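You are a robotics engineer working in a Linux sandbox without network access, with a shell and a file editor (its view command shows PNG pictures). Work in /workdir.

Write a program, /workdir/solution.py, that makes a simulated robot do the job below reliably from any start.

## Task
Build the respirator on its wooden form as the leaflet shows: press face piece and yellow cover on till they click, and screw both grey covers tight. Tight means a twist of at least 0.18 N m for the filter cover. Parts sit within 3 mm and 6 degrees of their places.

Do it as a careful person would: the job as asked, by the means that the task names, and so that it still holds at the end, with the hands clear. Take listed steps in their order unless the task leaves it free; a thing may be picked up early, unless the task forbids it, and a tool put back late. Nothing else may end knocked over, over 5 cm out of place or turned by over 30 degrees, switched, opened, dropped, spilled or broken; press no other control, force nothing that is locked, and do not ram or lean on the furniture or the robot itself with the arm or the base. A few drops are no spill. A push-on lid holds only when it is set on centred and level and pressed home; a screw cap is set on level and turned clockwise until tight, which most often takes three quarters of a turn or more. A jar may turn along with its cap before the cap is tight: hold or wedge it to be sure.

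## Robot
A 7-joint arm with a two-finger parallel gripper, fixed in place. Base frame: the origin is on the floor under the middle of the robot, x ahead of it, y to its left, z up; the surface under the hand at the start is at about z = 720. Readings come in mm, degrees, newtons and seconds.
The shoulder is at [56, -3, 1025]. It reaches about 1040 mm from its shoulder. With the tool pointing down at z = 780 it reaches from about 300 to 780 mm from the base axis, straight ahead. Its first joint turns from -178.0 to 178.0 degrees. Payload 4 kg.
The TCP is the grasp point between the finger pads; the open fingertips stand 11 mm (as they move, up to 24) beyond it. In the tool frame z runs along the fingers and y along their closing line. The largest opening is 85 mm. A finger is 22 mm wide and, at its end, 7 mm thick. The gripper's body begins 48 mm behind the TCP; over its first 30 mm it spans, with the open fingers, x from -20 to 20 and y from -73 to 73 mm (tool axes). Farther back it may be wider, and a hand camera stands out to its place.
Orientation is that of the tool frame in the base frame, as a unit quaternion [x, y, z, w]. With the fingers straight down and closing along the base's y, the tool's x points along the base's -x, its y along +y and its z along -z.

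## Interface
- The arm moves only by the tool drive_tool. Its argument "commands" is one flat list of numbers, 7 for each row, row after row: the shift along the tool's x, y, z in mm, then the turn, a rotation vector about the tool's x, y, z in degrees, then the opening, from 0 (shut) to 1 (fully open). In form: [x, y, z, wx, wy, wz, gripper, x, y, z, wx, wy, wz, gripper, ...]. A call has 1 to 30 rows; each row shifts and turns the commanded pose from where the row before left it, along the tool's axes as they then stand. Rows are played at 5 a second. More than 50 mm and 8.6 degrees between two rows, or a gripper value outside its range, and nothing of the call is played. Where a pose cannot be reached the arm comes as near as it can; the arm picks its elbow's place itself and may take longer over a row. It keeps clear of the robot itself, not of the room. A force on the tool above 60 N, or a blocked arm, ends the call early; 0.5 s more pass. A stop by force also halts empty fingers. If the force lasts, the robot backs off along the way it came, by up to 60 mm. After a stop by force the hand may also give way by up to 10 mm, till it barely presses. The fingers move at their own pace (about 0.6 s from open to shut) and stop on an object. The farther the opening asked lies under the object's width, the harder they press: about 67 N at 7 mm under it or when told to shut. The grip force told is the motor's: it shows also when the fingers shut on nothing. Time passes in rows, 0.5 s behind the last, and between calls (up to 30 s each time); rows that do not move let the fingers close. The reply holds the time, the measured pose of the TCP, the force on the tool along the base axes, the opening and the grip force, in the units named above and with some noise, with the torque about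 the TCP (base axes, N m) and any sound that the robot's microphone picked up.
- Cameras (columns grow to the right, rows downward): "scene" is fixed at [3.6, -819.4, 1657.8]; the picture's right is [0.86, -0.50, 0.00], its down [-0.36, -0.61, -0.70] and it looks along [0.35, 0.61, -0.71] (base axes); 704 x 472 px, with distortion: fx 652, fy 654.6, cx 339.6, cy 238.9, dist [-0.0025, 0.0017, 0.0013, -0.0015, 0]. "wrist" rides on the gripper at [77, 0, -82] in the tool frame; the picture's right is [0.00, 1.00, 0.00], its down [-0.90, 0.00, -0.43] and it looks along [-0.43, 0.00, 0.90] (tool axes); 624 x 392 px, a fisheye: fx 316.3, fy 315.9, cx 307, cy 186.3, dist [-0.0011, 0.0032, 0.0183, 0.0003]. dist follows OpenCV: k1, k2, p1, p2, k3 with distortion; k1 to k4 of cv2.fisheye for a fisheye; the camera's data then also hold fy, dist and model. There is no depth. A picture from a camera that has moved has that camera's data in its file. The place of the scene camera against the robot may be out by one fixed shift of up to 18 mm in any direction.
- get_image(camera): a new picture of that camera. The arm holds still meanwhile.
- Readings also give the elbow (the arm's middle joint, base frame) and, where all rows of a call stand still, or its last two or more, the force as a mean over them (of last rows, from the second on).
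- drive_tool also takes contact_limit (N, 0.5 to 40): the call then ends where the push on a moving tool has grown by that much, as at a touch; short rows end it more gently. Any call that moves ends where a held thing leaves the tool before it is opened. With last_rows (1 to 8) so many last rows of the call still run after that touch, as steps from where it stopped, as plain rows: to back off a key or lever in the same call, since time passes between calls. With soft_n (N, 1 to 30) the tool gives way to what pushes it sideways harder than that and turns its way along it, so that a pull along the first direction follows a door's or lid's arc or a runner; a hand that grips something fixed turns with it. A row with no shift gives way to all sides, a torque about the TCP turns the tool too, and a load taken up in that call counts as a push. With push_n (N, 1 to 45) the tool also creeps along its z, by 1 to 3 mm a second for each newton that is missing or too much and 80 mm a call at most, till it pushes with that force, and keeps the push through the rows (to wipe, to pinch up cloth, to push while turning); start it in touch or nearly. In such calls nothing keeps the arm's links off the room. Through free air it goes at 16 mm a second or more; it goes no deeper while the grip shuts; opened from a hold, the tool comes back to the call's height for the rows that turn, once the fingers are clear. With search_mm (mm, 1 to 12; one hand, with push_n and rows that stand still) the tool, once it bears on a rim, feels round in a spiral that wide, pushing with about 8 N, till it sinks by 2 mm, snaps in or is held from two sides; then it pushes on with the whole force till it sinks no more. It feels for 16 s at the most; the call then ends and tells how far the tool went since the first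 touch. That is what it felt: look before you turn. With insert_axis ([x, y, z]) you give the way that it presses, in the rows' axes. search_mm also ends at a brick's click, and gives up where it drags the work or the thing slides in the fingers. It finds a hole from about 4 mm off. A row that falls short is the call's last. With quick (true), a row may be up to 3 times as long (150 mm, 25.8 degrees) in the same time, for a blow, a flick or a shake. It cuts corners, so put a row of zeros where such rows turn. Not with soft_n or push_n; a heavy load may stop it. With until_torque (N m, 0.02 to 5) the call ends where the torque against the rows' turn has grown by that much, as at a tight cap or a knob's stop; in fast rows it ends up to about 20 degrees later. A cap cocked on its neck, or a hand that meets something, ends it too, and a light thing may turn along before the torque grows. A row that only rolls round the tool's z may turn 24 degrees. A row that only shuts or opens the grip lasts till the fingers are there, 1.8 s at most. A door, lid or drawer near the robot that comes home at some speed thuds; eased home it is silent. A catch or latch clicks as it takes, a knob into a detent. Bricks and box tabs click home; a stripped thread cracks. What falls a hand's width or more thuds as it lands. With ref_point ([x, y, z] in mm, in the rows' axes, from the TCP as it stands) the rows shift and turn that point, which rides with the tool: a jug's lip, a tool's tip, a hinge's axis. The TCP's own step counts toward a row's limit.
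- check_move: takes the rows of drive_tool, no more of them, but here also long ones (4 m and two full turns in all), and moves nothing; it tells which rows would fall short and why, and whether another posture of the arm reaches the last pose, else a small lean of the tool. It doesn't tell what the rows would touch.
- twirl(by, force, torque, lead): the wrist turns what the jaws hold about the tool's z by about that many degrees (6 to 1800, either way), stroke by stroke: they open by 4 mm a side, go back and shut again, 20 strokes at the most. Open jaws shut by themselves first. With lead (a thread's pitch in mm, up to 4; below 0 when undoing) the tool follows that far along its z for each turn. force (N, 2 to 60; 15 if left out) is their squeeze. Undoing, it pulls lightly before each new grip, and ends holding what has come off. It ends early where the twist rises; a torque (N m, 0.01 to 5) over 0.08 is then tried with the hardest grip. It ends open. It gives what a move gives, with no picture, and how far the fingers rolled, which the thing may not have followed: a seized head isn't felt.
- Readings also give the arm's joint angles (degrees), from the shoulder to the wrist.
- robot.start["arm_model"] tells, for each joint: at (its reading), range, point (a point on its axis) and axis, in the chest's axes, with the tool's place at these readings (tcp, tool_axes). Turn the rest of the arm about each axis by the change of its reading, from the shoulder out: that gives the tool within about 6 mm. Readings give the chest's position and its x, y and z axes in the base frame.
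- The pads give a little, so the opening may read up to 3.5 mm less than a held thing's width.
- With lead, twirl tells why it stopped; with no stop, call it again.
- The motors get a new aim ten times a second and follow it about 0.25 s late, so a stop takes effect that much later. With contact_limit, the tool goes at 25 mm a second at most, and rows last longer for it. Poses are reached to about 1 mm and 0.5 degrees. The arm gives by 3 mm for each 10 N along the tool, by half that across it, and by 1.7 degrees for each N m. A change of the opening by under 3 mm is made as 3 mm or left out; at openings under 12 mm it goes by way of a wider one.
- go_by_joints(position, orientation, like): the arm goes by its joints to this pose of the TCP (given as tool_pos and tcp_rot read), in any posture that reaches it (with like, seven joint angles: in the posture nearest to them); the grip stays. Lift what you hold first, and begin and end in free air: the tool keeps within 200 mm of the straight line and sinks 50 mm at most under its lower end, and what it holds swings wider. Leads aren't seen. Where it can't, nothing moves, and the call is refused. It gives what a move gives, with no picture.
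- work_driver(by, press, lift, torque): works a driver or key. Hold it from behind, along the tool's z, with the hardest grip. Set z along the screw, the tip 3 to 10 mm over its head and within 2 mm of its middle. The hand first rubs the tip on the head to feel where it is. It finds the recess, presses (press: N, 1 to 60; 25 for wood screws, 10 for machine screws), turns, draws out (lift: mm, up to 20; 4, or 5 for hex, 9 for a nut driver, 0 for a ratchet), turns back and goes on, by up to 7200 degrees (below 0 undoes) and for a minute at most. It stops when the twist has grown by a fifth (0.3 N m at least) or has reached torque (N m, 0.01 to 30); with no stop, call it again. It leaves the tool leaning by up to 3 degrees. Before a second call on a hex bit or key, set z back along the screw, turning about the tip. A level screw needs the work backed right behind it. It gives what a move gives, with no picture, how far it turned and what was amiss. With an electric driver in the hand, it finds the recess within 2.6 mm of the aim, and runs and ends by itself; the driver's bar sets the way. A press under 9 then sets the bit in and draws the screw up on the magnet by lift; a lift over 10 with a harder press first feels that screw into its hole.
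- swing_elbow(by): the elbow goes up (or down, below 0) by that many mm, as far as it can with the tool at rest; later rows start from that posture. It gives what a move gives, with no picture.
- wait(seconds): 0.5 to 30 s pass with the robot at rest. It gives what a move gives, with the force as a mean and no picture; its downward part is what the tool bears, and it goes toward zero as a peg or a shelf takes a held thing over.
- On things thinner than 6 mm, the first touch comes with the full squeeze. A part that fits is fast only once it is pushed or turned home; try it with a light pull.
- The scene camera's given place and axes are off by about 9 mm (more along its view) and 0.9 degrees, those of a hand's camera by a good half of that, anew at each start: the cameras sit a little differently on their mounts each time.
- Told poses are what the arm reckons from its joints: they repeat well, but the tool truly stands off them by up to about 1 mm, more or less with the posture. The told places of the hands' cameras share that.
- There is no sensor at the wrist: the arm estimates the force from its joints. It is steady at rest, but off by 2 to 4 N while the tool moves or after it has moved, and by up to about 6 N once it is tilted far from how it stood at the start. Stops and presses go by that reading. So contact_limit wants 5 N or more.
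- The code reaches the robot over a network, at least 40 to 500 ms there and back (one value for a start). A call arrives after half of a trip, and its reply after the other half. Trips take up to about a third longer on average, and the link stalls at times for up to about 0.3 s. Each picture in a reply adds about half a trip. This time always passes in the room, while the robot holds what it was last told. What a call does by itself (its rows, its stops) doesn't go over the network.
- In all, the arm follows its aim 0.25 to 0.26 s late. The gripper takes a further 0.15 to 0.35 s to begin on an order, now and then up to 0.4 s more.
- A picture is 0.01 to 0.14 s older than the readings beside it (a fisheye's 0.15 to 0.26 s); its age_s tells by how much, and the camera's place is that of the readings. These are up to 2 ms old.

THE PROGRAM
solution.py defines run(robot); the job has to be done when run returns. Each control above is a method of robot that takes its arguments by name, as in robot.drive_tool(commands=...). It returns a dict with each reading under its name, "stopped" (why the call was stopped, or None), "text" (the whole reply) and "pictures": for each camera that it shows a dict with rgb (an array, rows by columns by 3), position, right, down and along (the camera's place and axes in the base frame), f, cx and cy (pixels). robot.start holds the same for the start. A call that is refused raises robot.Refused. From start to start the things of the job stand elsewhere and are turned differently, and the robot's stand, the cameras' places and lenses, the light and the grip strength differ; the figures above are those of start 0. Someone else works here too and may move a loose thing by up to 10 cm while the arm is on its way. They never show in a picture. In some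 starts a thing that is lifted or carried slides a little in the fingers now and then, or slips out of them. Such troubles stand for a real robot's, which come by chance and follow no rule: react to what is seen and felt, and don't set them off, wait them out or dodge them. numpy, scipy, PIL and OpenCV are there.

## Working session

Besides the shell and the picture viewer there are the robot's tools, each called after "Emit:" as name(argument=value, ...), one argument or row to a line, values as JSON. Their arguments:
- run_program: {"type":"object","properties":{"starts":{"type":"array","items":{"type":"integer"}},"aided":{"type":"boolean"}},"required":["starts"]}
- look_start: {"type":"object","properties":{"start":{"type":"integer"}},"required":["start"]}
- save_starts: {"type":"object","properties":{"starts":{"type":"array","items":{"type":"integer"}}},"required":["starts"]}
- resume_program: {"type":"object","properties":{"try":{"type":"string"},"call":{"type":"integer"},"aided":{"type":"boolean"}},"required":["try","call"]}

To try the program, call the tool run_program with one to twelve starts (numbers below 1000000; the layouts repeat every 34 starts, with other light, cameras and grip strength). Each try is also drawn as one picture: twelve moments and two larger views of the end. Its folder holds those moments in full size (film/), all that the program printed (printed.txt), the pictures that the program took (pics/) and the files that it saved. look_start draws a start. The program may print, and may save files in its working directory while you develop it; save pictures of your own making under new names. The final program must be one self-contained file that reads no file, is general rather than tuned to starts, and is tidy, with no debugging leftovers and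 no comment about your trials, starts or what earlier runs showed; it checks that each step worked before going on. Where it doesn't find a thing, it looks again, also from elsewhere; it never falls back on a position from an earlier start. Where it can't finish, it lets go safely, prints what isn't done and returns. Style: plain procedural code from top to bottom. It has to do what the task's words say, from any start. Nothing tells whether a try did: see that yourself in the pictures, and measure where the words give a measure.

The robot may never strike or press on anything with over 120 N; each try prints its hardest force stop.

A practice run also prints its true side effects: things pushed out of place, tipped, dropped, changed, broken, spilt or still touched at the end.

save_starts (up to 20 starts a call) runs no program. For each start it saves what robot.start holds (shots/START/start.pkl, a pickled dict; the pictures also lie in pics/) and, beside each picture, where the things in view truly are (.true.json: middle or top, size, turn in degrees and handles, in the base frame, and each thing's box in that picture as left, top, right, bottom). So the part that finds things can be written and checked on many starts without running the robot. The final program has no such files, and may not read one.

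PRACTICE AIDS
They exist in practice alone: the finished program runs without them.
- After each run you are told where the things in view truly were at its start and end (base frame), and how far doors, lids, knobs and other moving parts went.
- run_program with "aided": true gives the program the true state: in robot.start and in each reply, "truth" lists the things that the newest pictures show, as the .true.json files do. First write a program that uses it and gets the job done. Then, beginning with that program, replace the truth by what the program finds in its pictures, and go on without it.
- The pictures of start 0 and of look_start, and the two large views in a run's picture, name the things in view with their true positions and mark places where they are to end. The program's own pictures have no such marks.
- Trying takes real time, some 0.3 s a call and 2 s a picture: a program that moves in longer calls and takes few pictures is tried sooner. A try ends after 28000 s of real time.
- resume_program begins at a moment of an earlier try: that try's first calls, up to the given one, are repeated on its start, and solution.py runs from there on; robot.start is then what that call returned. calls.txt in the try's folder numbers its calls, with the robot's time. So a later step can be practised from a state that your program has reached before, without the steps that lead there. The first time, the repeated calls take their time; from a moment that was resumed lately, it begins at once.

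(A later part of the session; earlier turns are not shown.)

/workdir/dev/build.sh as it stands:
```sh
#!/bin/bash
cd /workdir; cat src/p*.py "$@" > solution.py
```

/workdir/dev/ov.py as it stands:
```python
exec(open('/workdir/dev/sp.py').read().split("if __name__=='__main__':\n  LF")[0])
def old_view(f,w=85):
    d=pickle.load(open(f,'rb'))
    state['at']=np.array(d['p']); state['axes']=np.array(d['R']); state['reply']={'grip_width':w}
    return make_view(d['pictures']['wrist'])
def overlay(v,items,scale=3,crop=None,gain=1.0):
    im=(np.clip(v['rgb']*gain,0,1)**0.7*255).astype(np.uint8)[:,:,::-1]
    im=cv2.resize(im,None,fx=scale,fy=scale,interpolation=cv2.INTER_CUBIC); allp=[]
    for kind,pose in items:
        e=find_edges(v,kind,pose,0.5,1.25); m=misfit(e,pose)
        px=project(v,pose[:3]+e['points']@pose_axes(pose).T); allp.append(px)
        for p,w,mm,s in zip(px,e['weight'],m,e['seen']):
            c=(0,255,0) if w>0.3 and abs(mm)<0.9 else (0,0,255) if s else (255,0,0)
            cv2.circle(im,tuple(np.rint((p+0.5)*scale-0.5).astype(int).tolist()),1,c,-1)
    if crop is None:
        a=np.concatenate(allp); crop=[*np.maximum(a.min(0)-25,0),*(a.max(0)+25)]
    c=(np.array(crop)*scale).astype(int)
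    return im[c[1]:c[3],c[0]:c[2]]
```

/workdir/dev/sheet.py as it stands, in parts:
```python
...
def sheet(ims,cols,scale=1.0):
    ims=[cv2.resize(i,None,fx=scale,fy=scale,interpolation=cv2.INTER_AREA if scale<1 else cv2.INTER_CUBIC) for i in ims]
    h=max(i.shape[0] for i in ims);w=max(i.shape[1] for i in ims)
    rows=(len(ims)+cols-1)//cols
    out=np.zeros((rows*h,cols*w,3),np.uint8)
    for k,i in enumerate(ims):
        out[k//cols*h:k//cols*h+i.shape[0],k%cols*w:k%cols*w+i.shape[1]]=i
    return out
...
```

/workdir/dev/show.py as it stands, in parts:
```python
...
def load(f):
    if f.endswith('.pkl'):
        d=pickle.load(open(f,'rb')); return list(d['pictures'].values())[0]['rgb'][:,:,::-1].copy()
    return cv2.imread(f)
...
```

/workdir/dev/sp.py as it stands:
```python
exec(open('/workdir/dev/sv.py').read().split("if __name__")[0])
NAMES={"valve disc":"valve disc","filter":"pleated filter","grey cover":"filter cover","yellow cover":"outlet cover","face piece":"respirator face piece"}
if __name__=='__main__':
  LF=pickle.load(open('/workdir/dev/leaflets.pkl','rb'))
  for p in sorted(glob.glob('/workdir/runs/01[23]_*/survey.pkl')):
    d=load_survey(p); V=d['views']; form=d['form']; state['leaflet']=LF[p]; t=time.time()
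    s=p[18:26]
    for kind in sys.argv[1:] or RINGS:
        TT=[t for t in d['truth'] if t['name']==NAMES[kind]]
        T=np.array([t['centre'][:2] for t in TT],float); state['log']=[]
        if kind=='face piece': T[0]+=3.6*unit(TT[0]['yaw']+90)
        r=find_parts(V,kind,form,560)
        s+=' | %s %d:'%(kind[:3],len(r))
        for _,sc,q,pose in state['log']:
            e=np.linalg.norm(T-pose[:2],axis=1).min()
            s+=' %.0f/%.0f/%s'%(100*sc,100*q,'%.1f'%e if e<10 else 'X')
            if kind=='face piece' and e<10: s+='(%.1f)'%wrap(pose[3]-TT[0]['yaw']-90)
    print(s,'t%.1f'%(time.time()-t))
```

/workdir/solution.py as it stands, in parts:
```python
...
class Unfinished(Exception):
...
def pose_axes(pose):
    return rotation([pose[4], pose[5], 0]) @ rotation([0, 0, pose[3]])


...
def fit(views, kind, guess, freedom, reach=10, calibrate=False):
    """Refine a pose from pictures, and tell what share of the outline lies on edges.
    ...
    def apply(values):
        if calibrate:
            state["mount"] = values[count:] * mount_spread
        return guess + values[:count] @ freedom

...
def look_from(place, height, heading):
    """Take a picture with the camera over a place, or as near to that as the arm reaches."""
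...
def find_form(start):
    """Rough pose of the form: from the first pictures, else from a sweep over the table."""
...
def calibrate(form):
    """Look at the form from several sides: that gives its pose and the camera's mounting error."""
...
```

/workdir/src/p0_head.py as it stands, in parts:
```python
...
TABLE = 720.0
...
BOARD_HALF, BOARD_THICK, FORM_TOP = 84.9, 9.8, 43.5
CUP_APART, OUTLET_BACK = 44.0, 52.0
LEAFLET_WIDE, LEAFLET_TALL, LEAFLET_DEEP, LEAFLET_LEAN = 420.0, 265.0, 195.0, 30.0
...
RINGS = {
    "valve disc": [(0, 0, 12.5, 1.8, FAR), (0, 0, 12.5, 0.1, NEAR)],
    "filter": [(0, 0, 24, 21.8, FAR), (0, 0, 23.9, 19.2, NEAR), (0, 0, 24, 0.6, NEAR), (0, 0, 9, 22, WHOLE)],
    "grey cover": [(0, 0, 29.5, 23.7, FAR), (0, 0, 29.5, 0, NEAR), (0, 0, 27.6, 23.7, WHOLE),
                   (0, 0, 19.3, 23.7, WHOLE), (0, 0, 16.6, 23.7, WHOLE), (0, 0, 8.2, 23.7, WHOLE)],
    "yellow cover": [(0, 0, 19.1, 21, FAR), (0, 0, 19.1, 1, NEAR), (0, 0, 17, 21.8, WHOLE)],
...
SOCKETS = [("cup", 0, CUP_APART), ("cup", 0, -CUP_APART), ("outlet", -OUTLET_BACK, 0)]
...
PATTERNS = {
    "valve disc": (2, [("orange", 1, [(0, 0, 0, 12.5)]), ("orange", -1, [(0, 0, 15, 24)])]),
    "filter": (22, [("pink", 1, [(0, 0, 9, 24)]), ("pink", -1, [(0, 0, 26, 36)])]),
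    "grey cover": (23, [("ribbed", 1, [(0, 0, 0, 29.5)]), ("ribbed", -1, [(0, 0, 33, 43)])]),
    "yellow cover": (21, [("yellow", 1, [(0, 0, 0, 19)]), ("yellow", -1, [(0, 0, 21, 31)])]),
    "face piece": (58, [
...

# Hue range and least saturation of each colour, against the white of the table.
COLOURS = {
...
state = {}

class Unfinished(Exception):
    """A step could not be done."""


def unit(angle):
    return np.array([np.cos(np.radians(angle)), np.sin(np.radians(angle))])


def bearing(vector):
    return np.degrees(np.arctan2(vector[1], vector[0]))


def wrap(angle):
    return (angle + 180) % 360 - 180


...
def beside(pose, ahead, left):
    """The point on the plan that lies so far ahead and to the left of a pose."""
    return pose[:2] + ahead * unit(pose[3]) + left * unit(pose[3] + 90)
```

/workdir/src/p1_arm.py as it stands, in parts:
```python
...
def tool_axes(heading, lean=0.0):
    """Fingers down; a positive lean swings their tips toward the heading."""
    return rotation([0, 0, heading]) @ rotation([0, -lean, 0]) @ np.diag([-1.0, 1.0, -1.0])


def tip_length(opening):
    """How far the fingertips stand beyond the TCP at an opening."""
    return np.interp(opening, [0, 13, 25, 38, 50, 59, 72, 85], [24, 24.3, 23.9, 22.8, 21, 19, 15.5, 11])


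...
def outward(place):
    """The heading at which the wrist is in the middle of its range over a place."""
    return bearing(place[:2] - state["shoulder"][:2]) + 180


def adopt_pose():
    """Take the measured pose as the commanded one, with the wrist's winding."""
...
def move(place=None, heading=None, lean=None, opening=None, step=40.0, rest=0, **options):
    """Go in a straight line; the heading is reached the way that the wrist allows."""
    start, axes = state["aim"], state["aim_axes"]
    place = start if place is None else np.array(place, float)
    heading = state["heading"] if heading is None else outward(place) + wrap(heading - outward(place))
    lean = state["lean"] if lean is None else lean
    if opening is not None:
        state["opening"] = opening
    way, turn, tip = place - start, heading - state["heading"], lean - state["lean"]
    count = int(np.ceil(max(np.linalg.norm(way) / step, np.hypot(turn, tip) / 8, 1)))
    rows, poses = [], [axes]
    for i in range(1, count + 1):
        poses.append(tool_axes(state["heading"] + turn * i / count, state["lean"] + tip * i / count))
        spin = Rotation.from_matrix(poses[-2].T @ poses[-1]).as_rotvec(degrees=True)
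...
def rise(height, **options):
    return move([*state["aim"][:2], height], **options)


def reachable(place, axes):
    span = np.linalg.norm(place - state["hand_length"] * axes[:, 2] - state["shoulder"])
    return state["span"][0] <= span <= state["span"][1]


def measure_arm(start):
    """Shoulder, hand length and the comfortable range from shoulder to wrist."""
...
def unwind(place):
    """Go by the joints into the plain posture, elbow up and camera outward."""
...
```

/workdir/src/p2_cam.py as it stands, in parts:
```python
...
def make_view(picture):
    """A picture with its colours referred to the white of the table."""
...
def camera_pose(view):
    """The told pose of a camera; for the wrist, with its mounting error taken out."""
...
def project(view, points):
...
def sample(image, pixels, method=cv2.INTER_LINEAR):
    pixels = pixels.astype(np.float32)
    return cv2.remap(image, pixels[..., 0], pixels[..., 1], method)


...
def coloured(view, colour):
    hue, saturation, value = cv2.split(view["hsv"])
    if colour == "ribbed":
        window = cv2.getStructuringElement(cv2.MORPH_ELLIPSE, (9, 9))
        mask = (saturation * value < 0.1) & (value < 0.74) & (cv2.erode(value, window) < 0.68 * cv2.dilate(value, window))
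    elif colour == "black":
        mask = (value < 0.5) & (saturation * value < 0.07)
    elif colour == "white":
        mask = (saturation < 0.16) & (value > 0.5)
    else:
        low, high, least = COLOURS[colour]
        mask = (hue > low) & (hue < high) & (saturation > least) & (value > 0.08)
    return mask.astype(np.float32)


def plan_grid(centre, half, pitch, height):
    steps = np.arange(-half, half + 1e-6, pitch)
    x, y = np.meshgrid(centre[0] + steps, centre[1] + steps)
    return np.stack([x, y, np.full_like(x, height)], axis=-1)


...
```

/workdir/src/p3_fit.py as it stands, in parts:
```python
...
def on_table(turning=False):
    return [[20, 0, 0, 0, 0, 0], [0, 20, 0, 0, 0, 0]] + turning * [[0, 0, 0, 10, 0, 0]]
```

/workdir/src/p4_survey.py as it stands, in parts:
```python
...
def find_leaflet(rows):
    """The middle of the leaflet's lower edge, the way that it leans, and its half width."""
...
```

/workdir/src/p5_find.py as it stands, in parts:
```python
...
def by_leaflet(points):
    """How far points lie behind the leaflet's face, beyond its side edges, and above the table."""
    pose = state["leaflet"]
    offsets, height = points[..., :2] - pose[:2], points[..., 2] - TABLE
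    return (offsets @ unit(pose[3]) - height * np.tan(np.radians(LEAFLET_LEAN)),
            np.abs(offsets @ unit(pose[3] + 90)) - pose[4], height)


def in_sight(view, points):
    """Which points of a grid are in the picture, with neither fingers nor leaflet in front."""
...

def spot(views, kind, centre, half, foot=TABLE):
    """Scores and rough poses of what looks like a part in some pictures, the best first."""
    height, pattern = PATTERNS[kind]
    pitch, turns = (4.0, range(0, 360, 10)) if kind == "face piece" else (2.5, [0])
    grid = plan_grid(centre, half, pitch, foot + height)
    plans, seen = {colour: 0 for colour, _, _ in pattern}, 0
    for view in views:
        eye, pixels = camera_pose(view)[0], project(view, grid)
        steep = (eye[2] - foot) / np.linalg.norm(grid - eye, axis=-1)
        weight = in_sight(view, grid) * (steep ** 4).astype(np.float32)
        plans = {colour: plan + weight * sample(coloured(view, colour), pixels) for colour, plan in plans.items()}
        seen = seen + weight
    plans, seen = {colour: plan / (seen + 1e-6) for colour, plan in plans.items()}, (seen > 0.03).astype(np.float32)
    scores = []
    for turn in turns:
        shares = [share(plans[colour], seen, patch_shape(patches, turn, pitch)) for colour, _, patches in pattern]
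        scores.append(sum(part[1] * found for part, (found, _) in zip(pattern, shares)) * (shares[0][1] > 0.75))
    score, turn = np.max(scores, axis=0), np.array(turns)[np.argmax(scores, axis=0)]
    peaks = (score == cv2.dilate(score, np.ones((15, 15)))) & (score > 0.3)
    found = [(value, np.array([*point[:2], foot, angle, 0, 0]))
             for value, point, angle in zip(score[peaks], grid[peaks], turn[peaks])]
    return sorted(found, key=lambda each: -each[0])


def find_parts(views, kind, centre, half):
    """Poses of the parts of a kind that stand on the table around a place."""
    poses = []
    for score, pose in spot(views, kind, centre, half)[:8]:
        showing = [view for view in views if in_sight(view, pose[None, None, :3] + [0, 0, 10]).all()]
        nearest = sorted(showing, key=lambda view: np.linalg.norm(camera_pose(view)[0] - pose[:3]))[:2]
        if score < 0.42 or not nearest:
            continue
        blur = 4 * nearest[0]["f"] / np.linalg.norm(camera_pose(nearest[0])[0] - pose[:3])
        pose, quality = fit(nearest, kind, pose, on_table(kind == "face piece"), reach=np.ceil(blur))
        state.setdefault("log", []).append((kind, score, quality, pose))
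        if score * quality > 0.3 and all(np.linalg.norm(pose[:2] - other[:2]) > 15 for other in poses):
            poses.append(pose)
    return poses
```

```bash
cd /workdir && python3 - <<'E'
s=open('src/p0_head.py').read()
s=s.replace('''# Hue range and least''','''# Opening to come with, height of the fingertips over the foot, opening to shut to, width held, opening to let go.
GRIPS = {
    "face piece": (58, 52.5, 0, 43.3, 58), "valve disc": (30, 9.5, 0, 7, 18), "filter": (66, 13.5, 44, 47.3, 58),
    "grey cover": (76, 6, 0, 59.3, 74), "yellow cover": (56, 7, 0, 37.9, 52),
}

# Heights of each part's foot over the table: clear of what it must pass, set on, and home.
LEVELS = {
    "face piece": (50, 14.5, 13), "valve disc": (70, 59.3, 59.3), "filter": (80, 63, 63),
    "grey cover": (88, 70.7, 64.3), "yellow cover": (71, 60.5, 59),
}
TALL = {"face piece": 61.5, "valve disc": 18, "filter": 22, "grey cover": 23.7, "yellow cover": 21.7}

# Hue range and least''')
s=s.replace('''class Unfinished(Exception):
    """A step could not be done."""
''','''class Unfinished(Exception):
    """The job cannot go on."""


class Setback(Exception):
    """A try at a step went wrong; the step can be begun again."""
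''')
open('src/p0_head.py','w').write(s)

s=open('src/p1_arm.py').read()
s=s.replace('''    heading = state["heading"] if heading is None else outward(place) + wrap(heading - outward(place))
''','''    heading = state["heading"] + (0 if heading is None else wrap(heading - state["heading"]))
    if abs(heading - outward(place)) > 188:
        heading = outward(place) + wrap(heading - outward(place))
''')
open('src/p1_arm.py','w').write(s)

s=open('src/p5_find.py').read()
a=s.index('def spot('); b=s.index('    scores = []')
s=s[:a]+'''def colour_plans(views, colours, grid):
    """How much of each colour the pictures show on a grid, steep views counting most, and what is seen."""
    plans, seen = dict.fromkeys(colours, 0), 0
    for view in views:
        eye, pixels = camera_pose(view)[0], project(view, grid)
        steep = (eye[2] - grid[..., 2]) / np.linalg.norm(grid - eye, axis=-1)
        weight = in_sight(view, grid) * (steep ** 4).astype(np.float32)
        plans = {colour: plan + weight * sample(coloured(view, colour), pixels) for colour, plan in plans.items()}
        seen = seen + weight
    return {colour: plan / (seen + 1e-6) for colour, plan in plans.items()}, (seen > 0.03).astype(np.float32)


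def spot(views, kind, centre, half, foot=TABLE):
    """Scores and rough poses of what looks like a part in some pictures, the best first."""
    height, pattern = PATTERNS[kind]
    pitch, turns = (4.0, range(0, 360, 10)) if kind == "face piece" else (2.5, [0])
    grid = plan_grid(centre, half, pitch, foot + height)
    plans, seen = colour_plans(views, [colour for colour, _, _ in pattern], grid)
'''+s[b:]
s=s.replace('''        state.setdefault("log", []).append((kind, score, quality, pose))
''','').replace('score * quality > 0.3 and','score * quality > 0.33 and')
s+='''def survey(sweep):
    """Look over the table on both sides of the form, for the leaflet, the parts and free room."""
    form, rows = state["form"], []
    ahead, stops = ((-20, (380, 290, 200)), (-130, (450, 300, 150)), (70, (500, 400, 100)))[sweep % 3]
    for side in (-1, 1):
        rows.append([look_from(beside(form, ahead, side * left), TABLE + 300, form[3] - side * 90)
                     for left in stops[::-side]])
    views = rows[0] + rows[1] + [look_from(beside(form, 100, 0), TABLE + 300, form[3] + 180)]
    if state["leaflet"] is None:
        state["leaflet"] = find_leaflet(rows)
    if state["leaflet"] is None:
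        return
    state["parts"] = {kind: find_parts(views, kind, form, 600) for kind in PATTERNS}
    grid = plan_grid(form, 500, 5, TABLE + 10)
    plans, seen = colour_plans(views, ["white"], grid)
    room = 5 * cv2.distanceTransform(((plans["white"] > 0.6) * seen).astype(np.uint8), cv2.DIST_L2, 5)
    span = np.linalg.norm(grid[..., :2] - state["shoulder"][:2], axis=-1)
    usable = (span > 320) & (span < 640) & (by_leaflet(grid)[0] < -70)
    state["room"] = np.column_stack([grid[usable][:, :2], room[usable]])


'''
open('src/p5_find.py','w').write(s)

s=open('src/p2_cam.py').read()
s=s.replace('''    elif colour == "white":''','''    elif colour == "bright":
        mask = saturation * value > 0.14
    elif colour == "white":''')
open('src/p2_cam.py','w').write(s)
E
cat > src/p6_take.py <<'E'
# ---------------------------------------------------------------- taking parts

def hand_balls(opening):
    """Balls that cover the hand: x, y, z in the tool frame, and radius."""
    tip, inner = tip_length(opening), opening / 2
    balls = [(0, 0, z, 46) for z in (-125, -165, -205, -250, -300)]
    balls += [(80, 0, -97, 26), (-45, 0, -110, 28), (0, 0, -76, 26)]
    for side in (-1, 1):
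        balls += [(x, side * (inner + 3.5), tip - depth, 4.5) for x in (-7, 0, 7) for depth in (4, 13)]
        balls += [(0, side * (inner + 8), tip - 30, 13), (0, side * (inner + 13), tip - 52, 19),
                  (0, side * (inner / 2 + 32), -68, 21), (62, side * 24, -162, 27)]
    return np.array(balls)


def clearance(place, axes, opening, columns):
    """The least gap between the hand and the leaflet or some upright columns (x, y, top, radius)."""
    balls = hand_balls(opening)
    points = place + balls[:, :3] @ axes.T
    depth, aside, height = by_leaflet(points)
    off_face = np.maximum(-depth * np.cos(np.radians(LEAFLET_LEAN)), height - LEAFLET_TALL)
    flat = np.linalg.norm(points[:, None, :2] - columns[:, :2], axis=-1) - columns[:, 3]
    gaps = np.hypot(flat.clip(0), (points[:, 2:] - columns[:, 2]).clip(0)).min(axis=1)
    return (np.minimum(gaps, np.hypot(off_face.clip(0), aside.clip(0))) - balls[:, 3]).min()


def obstacles(view, kind, pose):
    """Columns for the form with what is built on it, and for all that a picture shows around a part."""
    form = state["form"]
    columns = [(*beside(form, ahead, 0), TABLE + FORM_TOP, radius) for ahead, radius in ((-20, 40), (25, 30))]
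    if state["face"] is not None:
        columns.append((*form[:2], TABLE + 55, 76))
        columns += [(*socket_pose(socket)[:2], TABLE + 88, 30) for socket in range(3)]
    if view is not None:
        grid = plan_grid(pose, 100, 4, TABLE + 10)
        plans, _ = colour_plans([view], ["bright", "ribbed"], grid)
        own = 90 if kind == "face piece" else RINGS[kind][0][2] + 11
        taken = (plans["bright"] + plans["ribbed"] > 0.5) & (np.linalg.norm(grid[..., :2] - pose[:2], axis=-1) > own)
        columns += [(x, y, TABLE + (BOARD_THICK if on_board([x, y], 8) else 36), 2) for x, y, _ in grid[taken]]
    return np.array(columns)


def on_board(place, margin=0.0):
    form = state["form"]
    return max(abs((place[:2] - form[:2]) @ unit(form[3] + turn)) for turn in (0, 90)) < BOARD_HALF + margin


def grip_place(kind, pose, heading, lean):
    """Where the TCP stands to hold a part."""
    _, tips, _, width, _ = GRIPS[kind]
    lowest = tips if kind == "face piece" else 4.5
    tips = max(tips, lowest + 11 * abs(np.sin(np.radians(lean))))
    return pose[:3] + [0, 0, tips] - tip_length(width) * tool_axes(heading, lean)[:, 2]


def plan_grip(kind, pose, columns):
    """The heading and lean at which the hand reaches a part with the most room around it."""
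    turns = [180] if kind == "face piece" else range(-150, 151, 10)
    best = (-np.inf, None, None)
    for turn in turns:
        heading = turn + (pose[3] if kind == "face piece" else outward(pose))
        for lean in (0, -6, 6, -12, 12, -18, 18, -24, -30, -36):
            place, axes = grip_place(kind, pose, heading, lean), tool_axes(heading, lean)
            cost = 0.025 * abs(wrap(heading - outward(pose))) + 5 * (lean != 0) + 0.15 * abs(lean)
            if 14 - cost > best[0] and reachable(place, axes) and reachable(place - 70 * axes[:, 2], axes):
                gap = min(clearance(place - back * axes[:, 2], axes, GRIPS[kind][0], columns) for back in (0, 25))
                best = max(best, (min(gap, 14) + 3 * min(gap - 4, 0) - cost, heading, lean))
    if best[1] is None:
        raise Unfinished(f"the {kind} is out of reach")
    return best[1:]


def travel(place, heading, lean, **options):
    """Go to a pose; near the leaflet, first draw back to where the hand is free to turn."""
    def drawn_back(point):
        depth = by_leaflet(point + [0, 0, 80])[0]
        return point - max(depth + 135, 0) * np.array([*unit(state["leaflet"][3]), 0])

    turning = abs(wrap(heading - state["heading"])) > 15 or np.linalg.norm(place - state["aim"]) > 40
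    if turning and np.linalg.norm(drawn_back(state["aim"]) - state["aim"]) > 3:
        move(drawn_back(state["aim"]), **options)
    if turning and np.linalg.norm(drawn_back(place) - place) > 3:
        move(drawn_back(place), heading, lean, **options)
    return move(place, heading, lean, rest=1, **options)


def back_off(distance):
    move(state["aim"] - distance * state["aim_axes"][:, 2], step=20)


def approach(kind, pose):
    """Come over a part until two pictures in a row show it at the same place; give that pose."""
    view, opening = None, GRIPS[kind][0]
    for _ in range(8):
        heading, lean = plan_grip(kind, pose, obstacles(view, kind, pose))
        place, down = grip_place(kind, pose, heading, lean), tool_axes(heading, lean)[:, 2]
        if np.linalg.norm(place[:2] - state["aim"][:2]) > 40 and state["aim"][2] < TABLE + 125:
            rise(TABLE + 125)
        if np.linalg.norm(place[:2] - state["aim"][:2]) > 40:
            travel(np.array([*(place - 70 * down)[:2], max(TABLE + 125, place[2] + 70)]), heading, lean, opening=opening)
        travel(place - 70 * down, heading, lean, opening=opening)
        if view is not None:
            move(place - 30 * down, rest=1)
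        view, earlier = look(), view
        found = find_parts([view], kind, pose, 150)
        if not found:
            raise Setback(f"the {kind} is not where it was seen")
        pose, before = min(found, key=lambda each: np.linalg.norm(each[:2] - pose[:2])), pose
        if np.linalg.norm(pose[:2] - before[:2]) < 3 and abs(wrap(pose[3] - before[3])) < 3:
            if earlier is not None:
                return pose
        elif np.linalg.norm(pose[:2] - before[:2]) > 12 or earlier is not None:
            view = None
            back_off(40)
    raise Setback(f"the {kind} does not come to rest")


def grip(kind, pose):
    """Go down around a part, shut the fingers and note how it is held."""
    _, _, shut, width, _ = GRIPS[kind]
    heading = pose[3] + 180 if kind == "face piece" else state["heading"]
    place = grip_place(kind, pose, heading, state["lean"])
    move(place - 28 * tool_axes(heading, state["lean"])[:, 2], heading)
    if move(place, step=4, contact_limit=9)["stopped"]:
        raise Setback(f"the fingers met something on the way down to the {kind}")
    reply = move(opening=shut, rest=4)
    if abs(reply["grip_width"] - width) > 2.5:
        raise Setback(f"the fingers did not shut on the {kind}")
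    hold(kind, pose)


def hold(kind, pose):
    state["held"] = (kind, (pose[:3] - state["at"]) @ state["axes"], state["axes"].T @ pose_axes(pose))


def held_pose():
    _, place, axes = state["held"]
    axes = state["axes"] @ axes
    tilt = Rotation.align_vectors(axes[:, 2], [0, 0, 1])[0]
    turn = bearing(tilt.inv().apply(axes[:, 0]))
    return np.array([*(state["at"] + state["axes"] @ place), turn, *tilt.as_rotvec(degrees=True)[:2]])


def check_hold():
    """See how the part sits in the fingers now; give how far it has moved in them."""
    kind, view, before = state["held"][0], look(), held_pose()
    x, y, z = state["axes"].T
    tilt = np.array([0, 0, 0, 0, *y[:2]])
    freedom = [[*(4 * x), 0, 0, 0], [*(0.8 * y), 0, 0, 0]]
    if kind != "valve disc":
        freedom += [[*(3 * z), 0, 0, 0], 4 * tilt] + (kind == "face piece") * [[0, 0, 0, 1.5, 0, 0]]
    pose, quality = fit([view], kind, before, freedom, reach=5)
    if quality < 0.6:
        pose, quality = max((fit([view], kind, before + angle * tilt, freedom, reach=28) for angle in (0, -10, 10)),
                            key=lambda each: each[1])
    if quality < 0.4:
        return np.inf
    hold(kind, pose)
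    return np.linalg.norm(pose[:3] - before[:3])


def carry(foot, turn=None, step=30.0, **options):
    """Bring the foot of the held part to a place, upright."""
    kind, place, axes = state["held"]
    lean = np.degrees(np.arctan2(-axes[0, 2], -axes[2, 2]))
    lean *= abs(lean) > 1
    heading = state["heading"]
    if turn is not None:
        heading = turn + (wrap(heading - held_pose()[3]) if kind == "face piece" else 180)
    target = np.array(foot, float) - tool_axes(heading, lean) @ place
    if turn is None:
        reply = move(target, heading, lean, step=step, **options)
    else:
        reply = travel(target, heading, lean, step=step)
    if abs(reply["grip_width"] - GRIPS[kind][3]) > 3:
        raise Setback(f"the {kind} slipped out of the fingers")
    return reply


def release():
    """Open the fingers and draw them off the part."""
    kind = state.pop("held")[0]
    move(opening=GRIPS[kind][4], rest=3)
    back_off(35)


def set_down():
    """Put the held part on a free spot well within reach; give its pose there."""
    kind, pose = state["held"][0], held_pose()
    room, needed = state["room"], 100 if kind == "face piece" else 62
    cost = np.linalg.norm(room[:, :2] - pose[:2], axis=1) + 30 * (needed - room[:, 2]).clip(0)
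    place = room[cost.argmin(), :2]
    carry([*pose[:2], max(pose[2], TABLE + (100 if crosses_form(pose, place) else 45))])
    carry([*place, held_pose()[2]], outward(place) - (wrap(state["heading"] - pose[3]) if kind == "face piece" else 180))
    carry([*place, TABLE - 5], step=4, contact_limit=6)
    pose = held_pose()
    release()
    return np.array([*pose[:2], TABLE, pose[3], 0, 0])


def crosses_form(start, end):
    return any(on_board(point, 45) for point in np.linspace(start[:2], end[:2], 30))


E
cat > src/p7_build.py <<'E'
# ---------------------------------------------------------------- building

def socket_pose(socket):
    """The pose of a cup or of the outlet; without a socket, that of the face piece's place on the form."""
    if socket is None:
        return np.array([*beside(state["form"], 1.8, 0), TABLE + LEVELS["face piece"][2], *state["form"][3:]])
    return np.array([*beside(state["face"], *SOCKETS[socket][1:]), *state["face"][2:]])


def look_over(pose, back, height):
    """A picture of a place on the form, with the camera on the side of the nose."""
    if state["aim"][2] < TABLE + height - 10:
        rise(TABLE + height)
    move([*(pose[:2] - back * unit(state["form"][3])), TABLE + height], state["form"][3] + 180, 0, 85, rest=1)
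    return look()


def bring_over(kind, socket):
    """Carry the held part low over the table, then up and over its place."""
    target, pose, turn = socket_pose(socket), held_pose(), state["form"][3]
    high = TABLE + (62 if kind == "face piece" else 102)
    away = pose[:2] - state["form"][:2]
    gate = 175 if kind == "face piece" else 150
    if np.linalg.norm(away) > gate + 20:
        carry([*pose[:2], TABLE + 45], step=15)
        carry([*(state["form"][:2] + gate * unit(bearing(away))), TABLE + 45], turn)
    carry([*held_pose()[:2], high], step=15)
    carry([*target[:2], high], turn)


def lower(kind, socket):
    """Let the held part down on its place; tell how far it stays above the height of a part set on."""
    target, (clear, set_on, _) = socket_pose(socket), LEVELS[kind]
    if not carry([*target[:2], TABLE + clear], step=5, contact_limit=7)["stopped"]:
        carry([*target[:2], TABLE + set_on - 4], step=2, contact_limit=7)
    if held_pose()[2] > TABLE + set_on + 1.9:
        move(rest=4, push_n=9, search_mm=5)
    return held_pose()[2] - TABLE - set_on


def press():
    """Press the held part down, harder each time, until it clicks."""
    for force in (22, 33, 45):
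        if any("snap" in sound or "click" in sound for sound in state["heard"]):
            break
        move(rest=10, push_n=force)
    move(state["aim"] + [0, 0, 1])
    return any("snap" in sound or "click" in sound for sound in state["heard"])


def screw(socket):
    """Turn a cover that stands on its cup until it is tight; give the twist that it holds."""
    pose = socket_pose(socket)
    pose[2] = TABLE + LEVELS["grey cover"][1]
    move(grip_place("grey cover", pose, 0, 0) + [0, 0, 0], lean=0, step=5, contact_limit=9)
    rolled = 0
    while rolled < 1500:
        reply = note(state["robot"].twirl(by=900, force=25, torque=0.3, lead=3))
        rolled += abs(reply["fingers rolled"])
        adopt_pose()
        if reply["stopped"]:
            break
    move(opening=0, rest=4)
    twist = 0
    for _ in range(12):
        move(heading=state["heading"] - 2, rest=2)
        twist = state["reply"]["ft_torque"][2]
        if twist > 0.4:
            break
    move(opening=74, rest=3)
    back_off(35)
    return twist


def inspect(kind, socket):
    """The pose of a part at its place, from two pictures, and whether it is home there."""
    target = socket_pose(socket)
    if kind == "face piece":
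        views = [look_over(np.array(beside(target, 0, left)), 30, 135) for left in (CUP_APART, -CUP_APART)]
        freedom = np.diag([3, 3, 2, 2, 2, 2])
    else:
        views = [look_over(target, back, 122) for back in (50, -10)]
        freedom = np.diag([3, 3, 3, 0, 4, 4])[[0, 1, 2, 4, 5]]
    target[2] = TABLE + LEVELS[kind][2]
    pose, quality = fit(views, kind, target, freedom, reach=10)
    offset = pose - target
    home = quality > 0.4 and np.linalg.norm(offset[:2]) < 2 and abs(offset[2]) < 2 and np.linalg.norm(offset[3:]) < 4
    return pose, quality, home


def go_home():
    """Rise over the form and take the plain posture."""
    place = np.array([*beside(state["form"], -40, 0), TABLE + 200])
    if state["aim"][2] < TABLE + 160:
        rise(TABLE + 160)
    travel(place, outward(place), 0)
    unwind(place)


def next_part(kind):
    """The pose of the nearest loose part of a kind; look the table over again if none is known."""
    for sweep in range(4):
        poses = state["parts"].get(kind)
        if poses:
            poses.sort(key=lambda pose: -np.linalg.norm(pose[:2] - state["form"][:2]))
            return poses.pop()
        rise(TABLE + 300)
        survey(sweep)
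    raise Unfinished(f"no {kind} was found")


def take(kind):
    """Pick a part up with the hand upright; one that needs a leaning hand is first brought nearer."""
    pose = next_part(kind)
    for _ in range(4):
        grip(kind, approach(kind, pose))
        if abs(state["lean"]) < 1:
            return
        pose = set_down()
    raise Setback(f"the {kind} could not be taken with the hand upright")


def build(kind, socket):
    go_home()
    take(kind)
    bring_over(kind, socket)
    check_hold()
    state["heard"].clear()
    lower(kind, socket)
    if kind in ("face piece", "yellow cover"):
        press()
    if kind == "grey cover":
        state.pop("held")
        move(opening=74, rest=3)
        screw(socket)
    else:
        release()
    pose, quality, home = inspect(kind, socket)
    if kind == "face piece":
        state["face"] = np.array([*pose[:2], TABLE + LEVELS[kind][2], pose[3], 0, 0])


def run(robot):
    state.clear()
    state.update(robot=robot, heard=[], mount=np.zeros(6), leaflet=None, face=None, parts={})
    note(robot.start)
    measure_arm(robot.start)
    adopt_pose()
    state["form"] = calibrate(find_form(robot.start))
    survey(0)
    steps = [("face piece", None), ("valve disc", 0), ("valve disc", 1), ("valve disc", 2),
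             ("filter", 0), ("filter", 1), ("grey cover", 0), ("grey cover", 1), ("yellow cover", 2)]
    for kind, socket in steps:
        build(kind, socket)
    go_home()
E
cat > dev/log.py <<'E'


# ======== dev logging
import pickle, traceback
np.set_printoptions(precision=1,suppress=True,linewidth=220)
_NAMES={"valve disc":"valve disc","filter":"pleated filter","grey cover":"filter cover","yellow cover":"outlet cover","face piece":"respirator face piece"}
_dev={'n':0,'truth':[],'log':open('log.txt','w'),'views':[]}
def _p(*a):
    print('%6.1f'%state['reply']['time_s'],*a,file=_dev['log'],flush=True)
def _fmt(x):
    if isinstance(x,dict): return '{}'
    if isinstance(x,(float,np.floating)): return '%.2f'%x
    if isinstance(x,(list,tuple)): return '['+','.join(_fmt(y) for y in x[:6])+']'
    if isinstance(x,np.ndarray) and x.size>12: return 'arr'
    return str(x)
def _wrap(name):
    f=globals()[name]
    def g(*a,**k):
        try: r=f(*a,**k)
        except Exception as e:
            _p(name,_fmt(a),'RAISES',repr(e)); raise
        if name=='fit': _p('   fit',a[1],'view',[v.get('n') for v in a[0]],'d',np.round(r[0]-a[2],1),'q %.2f'%r[1]) if len(a[0])<4 and not _dev.get('quiet') else None
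        else: _p(name,_fmt(a),'->',_fmt(r))
        return r
    globals()[name]=g
for _n in 'calibrate find_leaflet plan_grip approach grip check_hold set_down lower press screw inspect next_part fit build survey recover locate'.split():
    if _n in globals(): _wrap(_n)
_survey=survey
def survey(*a):
    _dev['quiet']=True
    try: return _survey(*a)
    finally: _dev['quiet']=False; _p('parts',{k:[p[:2] for p in v] for k,v in state['parts'].items()})
_note=note
def note(reply):
    r=_note(reply)
    if reply.get('stopped') or reply.get('heard'): _p('   reply',state['at'],'F',reply['ft_force'],'w',reply['grip_width'],'|',reply.get('stopped'),'|',reply.get('heard'),[l for l in reply['text'].splitlines() if l.startswith(('fingers','search','went','since'))])
    return r
def look(camera='wrist'):
    r=state['robot'].get_image(camera=camera); v=make_view(r['pictures'][camera]); v['n']=_dev['n']; _dev['n']+=1
    _dev['truth']=r.get('truth',[])
    pickle.dump(dict(pic=r['pictures'][camera],hand=v['hand'],truth=_dev['truth'],st={k:state.get(k) for k in('mount','form','face','leaflet','held')}),open('v%03d.pkl'%v['n'],'wb'))
    if 'held' in state and _dev['truth']:
        hp=held_pose(); T=[t for t in _dev['truth'] if t['name']==_NAMES[state['held'][0]]]
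        if T:
            t=min(T,key=lambda t:np.linalg.norm(np.array(t['centre'])-hp[:3])); _p('   held truth',t['centre'],t['tilt'],t['foot_top_z'],'believed',hp)
    return v
_run=run
def run(robot):
    try: _run(robot)
    except Exception: traceback.print_exc()
    print('mount',state['mount'],'form',state['form'][[0,1,3]],'face',state['face'] if state['face'] is None else state['face'][[0,1,3]])
E
dev/build.sh dev/log.py && python3 -c "import ast;ast.parse(open('solution.py').read())"; grep -n "fingers" runs/011_start9/solution.py | head
```

```text
(no output)
```

Emit:
run_program(
  starts=[0],
  aided=true,
)

```text
start 0: the program ran to its end; ended at 73 s after 52 calls; force stops 0; side effects: none; picture: runs/014_start0/film.png
truly, at the start (base frame, mm): valve disc middle [599.0, 97.0, 729.0], turned 122.0 degrees; valve disc middle [400.0, -53.0, 729.0], turned -160.0 degrees; valve disc middle [445.0, 33.0, 729.0], turned 155.0 degrees; pleated filter middle [331.0, -163.0, 731.0], turned 156.0 degrees; pleated filter middle [447.0, -358.0, 731.0], turned -121.0 degrees; respirator face piece middle [409.0, 180.0, 751.0], turned -54.0 degrees; filter cover middle [595.0, -256.0, 732.0], turned 29.0 degrees; filter cover middle [342.0, -276.0, 732.0], turned -161.0 degrees; outlet cover middle [582.0, -371.0, 731.0], turned -10.0 degrees; glove pack middle [460.0, -480.0, 739.0], turned -1.0 degrees; thermometer box middle [460.0, -580.0, 740.0], turned 1.0 degrees
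truly, at the end (base frame, mm): valve disc middle [599.0, 97.0, 729.0], turned 122.0 degrees; valve disc middle [400.0, -53.0, 729.0], turned -160.0 degrees; valve disc middle [445.0, 33.0, 729.0], turned 155.0 degrees; pleated filter middle [331.0, -163.0, 731.0], turned 156.0 degrees; pleated filter middle [447.0, -358.0, 731.0], turned -121.0 degrees; respirator face piece middle [409.0, 180.0, 751.0], turned -54.0 degrees; filter cover middle [595.0, -256.0, 732.0], turned 29.0 degrees; filter cover middle [342.0, -276.0, 732.0], turned -161.0 degrees; outlet cover middle [582.0, -371.0, 731.0], turned -10.0 degrees
truly, parts that move: brown carton left top flap turns from 90 (shut) to 0 (open) degrees: 0 at the start, 0 to 0 on the way, 0 at the end
Traceback (most recent call last):
  File "solution.py", line 1006, in run
    try: _run(robot)
         ~~~~^^^^^^^
  File "solution.py", line 956, in run
    build(kind, socket)
    ~~~~~^^^^^^^^^^^^^^
  File "solution.py", line 976, in g
    try: r=f(*a,**k)
           ~^^^^^^^^
  File "solution.py", line 927, in build
    take(kind)
    ~~~~^^^^^^
  File "solution.py", line 918, in take
    grip(kind, approach(kind, pose))
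               ~~~~~~~~^^^^^^^^^^^^
  File "solution.py", line 976, in g
    try: r=f(*a,**k)
           ~^^^^^^^^
  File "solution.py", line 713, in approach
    raise Setback(f"the {kind} does not come to rest")
<run_path>.Setback: the face piece does not come to rest
mount [-1.6 -1.6  9.  -0.1 -0.2 -0.5] form [ 510.6 -100.8  360.5] face None
```

```bash
cd /workdir && cut -c1-220 runs/014_start0/log.txt
```

```text
  21.4    fit board view [1] d [1.1 0.7 0.  2.4 0.  0. ] q 0.33
  21.4 calibrate [[ 510. -105.  720.   85.    0.    0.]] -> [ 510.6 -100.8  720.   360.5    0.     0. ]
  42.4 find_leaflet [[[{},{},{}],[{},{},{}]]] -> [689.7 -94.6 720.  349.  222. ]
  42.4 survey [0] -> None
  42.4 parts {'valve disc': [array([600.5,  97.3]), array([400.5, -54.4]), array([445.8,  32.3])], 'filter': [array([ 446.4, -358.6]), array([ 329.5, -163. ])], 'grey cover': [array([ 342. , -277.1]), array([ 595.3, -254
  49.5 next_part [face piece] -> [411.6 181.  720.   37.5   0.    0. ]
  49.5 plan_grip [face piece,[411.6 181.  720.   37.5   0.    0. ],[[ 490.6 -101.   763.5   40. ]
 [ 535.6 -100.6  763.5   30. ]]] -> [217.55,0]
  53.0    fit face piece view [12] d [-2.6 -2.6  0.  -0.6  0.   0. ] q 0.53
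  53.0    fit face piece view [12] d [-5.2  1.4  0.  -0.   0.   0. ] q 0.32
  53.0 plan_grip [face piece,[411.  180.3 720.   39.4   0.    0. ],arr] -> [219.39,0]
  55.5    fit face piece view [13] d [0.  2.  0.  0.3 0.  0. ] q 0.49
  56.9 plan_grip [face piece,[417.1 184.4 720.   30.3   0.    0. ],[[ 490.6 -101.   763.5   40. ]
 [ 535.6 -100.6  763.5   30. ]]] -> [210.29,0]
  58.1    fit face piece view [14] d [-0.   0.8  0.  -0.5  0.   0. ] q 0.55
  58.1    fit face piece view [14] d [-3.8 -3.2  0.   0.1  0.   0. ] q 0.36
  58.1 plan_grip [face piece,[415.1 183.2 720.   39.5   0.    0. ],arr] -> [219.51,0]
  60.8    fit face piece view [15] d [ 0.4 -0.6  0.  -0.1  0.   0. ] q 0.48
  62.2 plan_grip [face piece,[417.4 184.5 720.   29.9   0.    0. ],[[ 490.6 -101.   763.5   40. ]
 [ 535.6 -100.6  763.5   30. ]]] -> [209.86,0]
  63.4    fit face piece view [16] d [-0.1 -2.5  0.  -1.2  0.   0. ] q 0.54
  63.4    fit face piece view [16] d [-4.3 -3.7  0.   0.5  0.   0. ] q 0.37
  63.4 plan_grip [face piece,[411.3 180.1 720.   38.8   0.    0. ],arr] -> [218.82,0]
  66.1    fit face piece view [17] d [-0.1  2.3  0.   0.2  0.   0. ] q 0.47
  67.5 plan_grip [face piece,[417.2 184.4 720.   30.2   0.    0. ],[[ 490.6 -101.   763.5   40. ]
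 [ 535.6 -100.6  763.5   30. ]]] -> [210.17,0]
  68.7    fit face piece view [18] d [ 0.3 -2.1  0.  -1.3  0.   0. ] q 0.55
  68.7    fit face piece view [18] d [-4.2 -3.1  0.   0.4  0.   0. ] q 0.39
  68.7 plan_grip [face piece,[411.6 180.3 720.   38.7   0.    0. ],arr] -> [218.66,0]
  71.4    fit face piece view [19] d [-0.4  1.7  0.   0.3  0.   0. ] q 0.46
  72.9 approach [face piece,[411.6 181.  720.   37.5   0.    0. ]] RAISES Setback('the face piece does not come to rest')
  72.9 build [face piece,None] RAISES Setback('the face piece does not come to rest')
```

```bash
cd /workdir && cat >> dev/ov.py <<'E'
def V(run,n):
    d=pickle.load(open(glob.glob(f'/workdir/runs/{run}/v{n:03d}.pkl')[0],'rb'))
    state.update({k:v for k,v in d['st'].items() if v is not None}); state['face']=d['st']['face']
    state['at'],state['axes'],w=d['hand']; state['reply']={'grip_width':w}
    v=make_view(d['pic']); v['truth']=d['truth']; v['n']=n; return v
E
python3 - <<'E'
s=open('/workdir/src/p5_find.py').read()
s=s.replace('''        pose, quality = fit(nearest, kind, pose, on_table(kind == "face piece"), reach=np.ceil(blur))
''','''        turns = (-10, -6, -2, 2, 6, 10) if kind == "face piece" else (0,)
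        pose, quality = max((fit(nearest, kind, pose + [0, 0, 0, turn, 0, 0], on_table(len(turns) > 1), np.ceil(blur))
                             for turn in turns), key=lambda each: each[1])
''')
open('/workdir/src/p5_find.py','w').write(s)
E
cat > dev/t7.py <<'E'
exec(open('/workdir/dev/ov.py').read())
ims=[]
for n in (12,13):
    v=V('014_start0',n); t=time.time(); print(spot([v],'face piece',[410,180],150)[:2]); p=find_parts([v],'face piece',[410,180],150); print(p,time.time()-t,fit([v],'face piece',p[0],on_table(True),2))
    ims.append(overlay(v,[('face piece',p[0])],scale=2,gain=1.5))
cv2.imwrite('dev/a.jpg',sheet(ims,2,1))
E
python3 dev/t7.py
```

```text
[(np.float32(0.92151374), array([416., 182., 720.,  30.,   0.,   0.])), (np.float32(0.488145), array([284.,  90., 720.,   0.,   0.,   0.]))]
[array([412.94, 181.93, 720.  ,  36.11,   0.  ,   0.  ])] 1.2578725814819336 (array([412.94, 181.93, 720.  ,  36.11,   0.  ,   0.  ]), np.float64(0.8462998102466793))
[(np.float32(0.89630634), array([416., 182., 720.,  30.,   0.,   0.]))]
[array([413.25, 182.13, 720.  ,  36.06,   0.  ,   0.  ])] 0.781672477722168 (array([413.26, 182.13, 720.  ,  36.07,   0.  ,   0.  ]), np.float64(0.8097345132743363))
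```

View /workdir/dev/a.jpg

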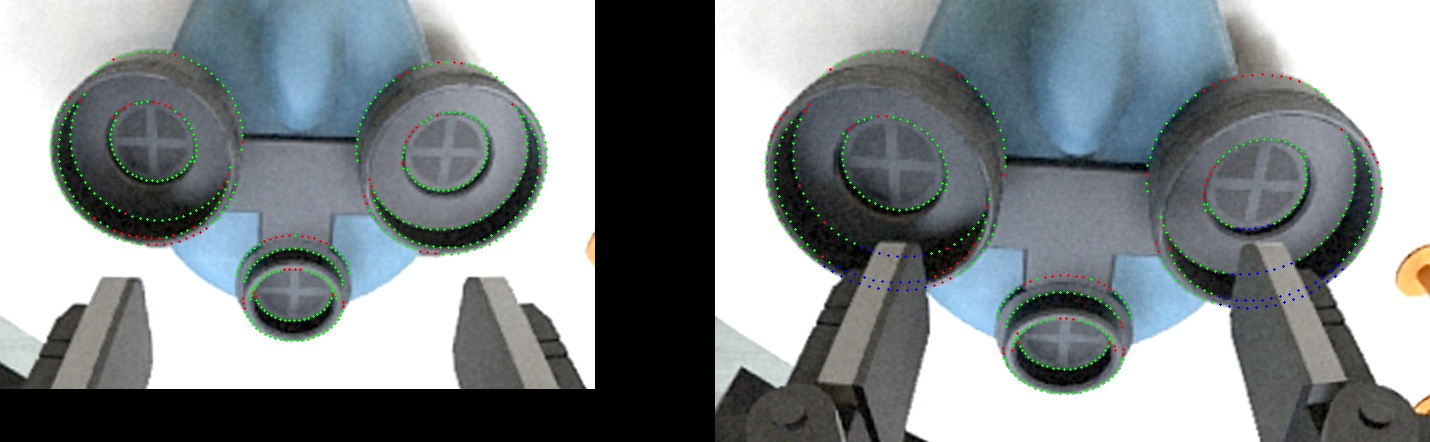

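```bash
cd /workdir && python3 - <<'E'
s=open('/workdir/dev/log.py').read()
s=s.replace('''_note=note
''','''_fp=find_parts
def find_parts(views,kind,*a):
    q=_dev.get('quiet'); _dev['quiet']=True
    try: r=_fp(views,kind,*a)
    finally: _dev['quiet']=q
    if not q: _p('   found',kind,[v['n'] for v in views],*[p[[0,1,3]] for p in r],'truth',[t['centre'][:2] for t in _dev['truth'] if t['name']==_NAMES[kind] and np.linalg.norm(np.array(t['centre'][:2])-a[0][:2])<150])
    return r
_note=note
''').replace("if isinstance(x,np.ndarray) and x.size>12: return 'arr'","if isinstance(x,np.ndarray) and x.size>6: return 'arr'").replace("{k:[p[:2] for p in v] for k,v in state['parts'].items()}","{k:len(v) for k,v in state['parts'].items()}")
open('/workdir/dev/log.py','w').write(s)
E
dev/build.sh dev/log.py
```

```text
(no output)
```

Emit:
run_program(
  starts=[0],
  aided=true,
)

```text
start 0: the program ran to its end; ended at 181 s after 124 calls; force stops 0; side effects: none; picture: runs/015_start0/film.png
truly, at the start (base frame, mm): valve disc middle [599.0, 97.0, 729.0], turned 122.0 degrees; valve disc middle [400.0, -53.0, 729.0], turned -160.0 degrees; valve disc middle [445.0, 33.0, 729.0], turned 155.0 degrees; pleated filter middle [331.0, -163.0, 731.0], turned 156.0 degrees; pleated filter middle [447.0, -358.0, 731.0], turned -121.0 degrees; respirator face piece middle [409.0, 180.0, 751.0], turned -54.0 degrees; filter cover middle [595.0, -256.0, 732.0], turned 29.0 degrees; filter cover middle [342.0, -276.0, 732.0], turned -161.0 degrees; outlet cover middle [582.0, -371.0, 731.0], turned -10.0 degrees; glove pack middle [460.0, -480.0, 739.0], turned -1.0 degrees; thermometer box middle [460.0, -580.0, 740.0], turned 1.0 degrees
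truly, at the end (base frame, mm): valve disc middle [593.0, 82.0, 729.0], turned 119.0 degrees; valve disc middle [512.0, -56.0, 788.0], turned -148.0 degrees; valve disc middle [512.0, -144.0, 788.0], turned 149.0 degrees; pleated filter middle [331.0, -163.0, 731.0], turned 156.0 degrees; pleated filter middle [447.0, -358.0, 731.0], turned -121.0 degrees; respirator face piece middle [509.0, -100.0, 764.0], turned -89.0 degrees; filter cover middle [595.0, -256.0, 732.0], turned 29.0 degrees; filter cover middle [342.0, -276.0, 732.0], turned -161.0 degrees; outlet cover middle [582.0, -371.0, 731.0], turned -10.0 degrees; respirator leaflet middle [787.0, -115.0, 853.0], turned -100.0 degrees
truly, parts that move: brown carton left top flap turns from 90 (shut) to 0 (open) degrees: 0 at the start, 0 to 0 on the way, 0 at the end
Traceback (most recent call last):
  File "solution.py", line 1015, in run
    try: _run(robot)
         ~~~~^^^^^^^
  File "solution.py", line 958, in run
    build(kind, socket)
    ~~~~~^^^^^^^^^^^^^^
  File "solution.py", line 978, in g
    try: r=f(*a,**k)
           ~^^^^^^^^
  File "solution.py", line 930, in build
    bring_over(kind, socket)
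    ~~~~~~~~~~^^^^^^^^^^^^^^
  File "solution.py", line 830, in bring_over
    carry([*(state["form"][:2] + gate * unit(bearing(away))), TABLE + 45], turn)
    ~~~~~^^^^^^^^^^^^^^^^^^^^^^^^^^^^^^^^^^^^^^^^^^^^^^^^^^^^^^^^^^^^^^^^^^^^^^^
  File "solution.py", line 776, in carry
    raise Setback(f"the {kind} slipped out of the fingers")
<run_path>.Setback: the valve disc slipped out of the fingers
mount [-1.7 -0.5  9.2  0.  -0.1 -0.7] form [ 510.6 -100.6  360.7] face [ 512.6 -101.   361.5]
```

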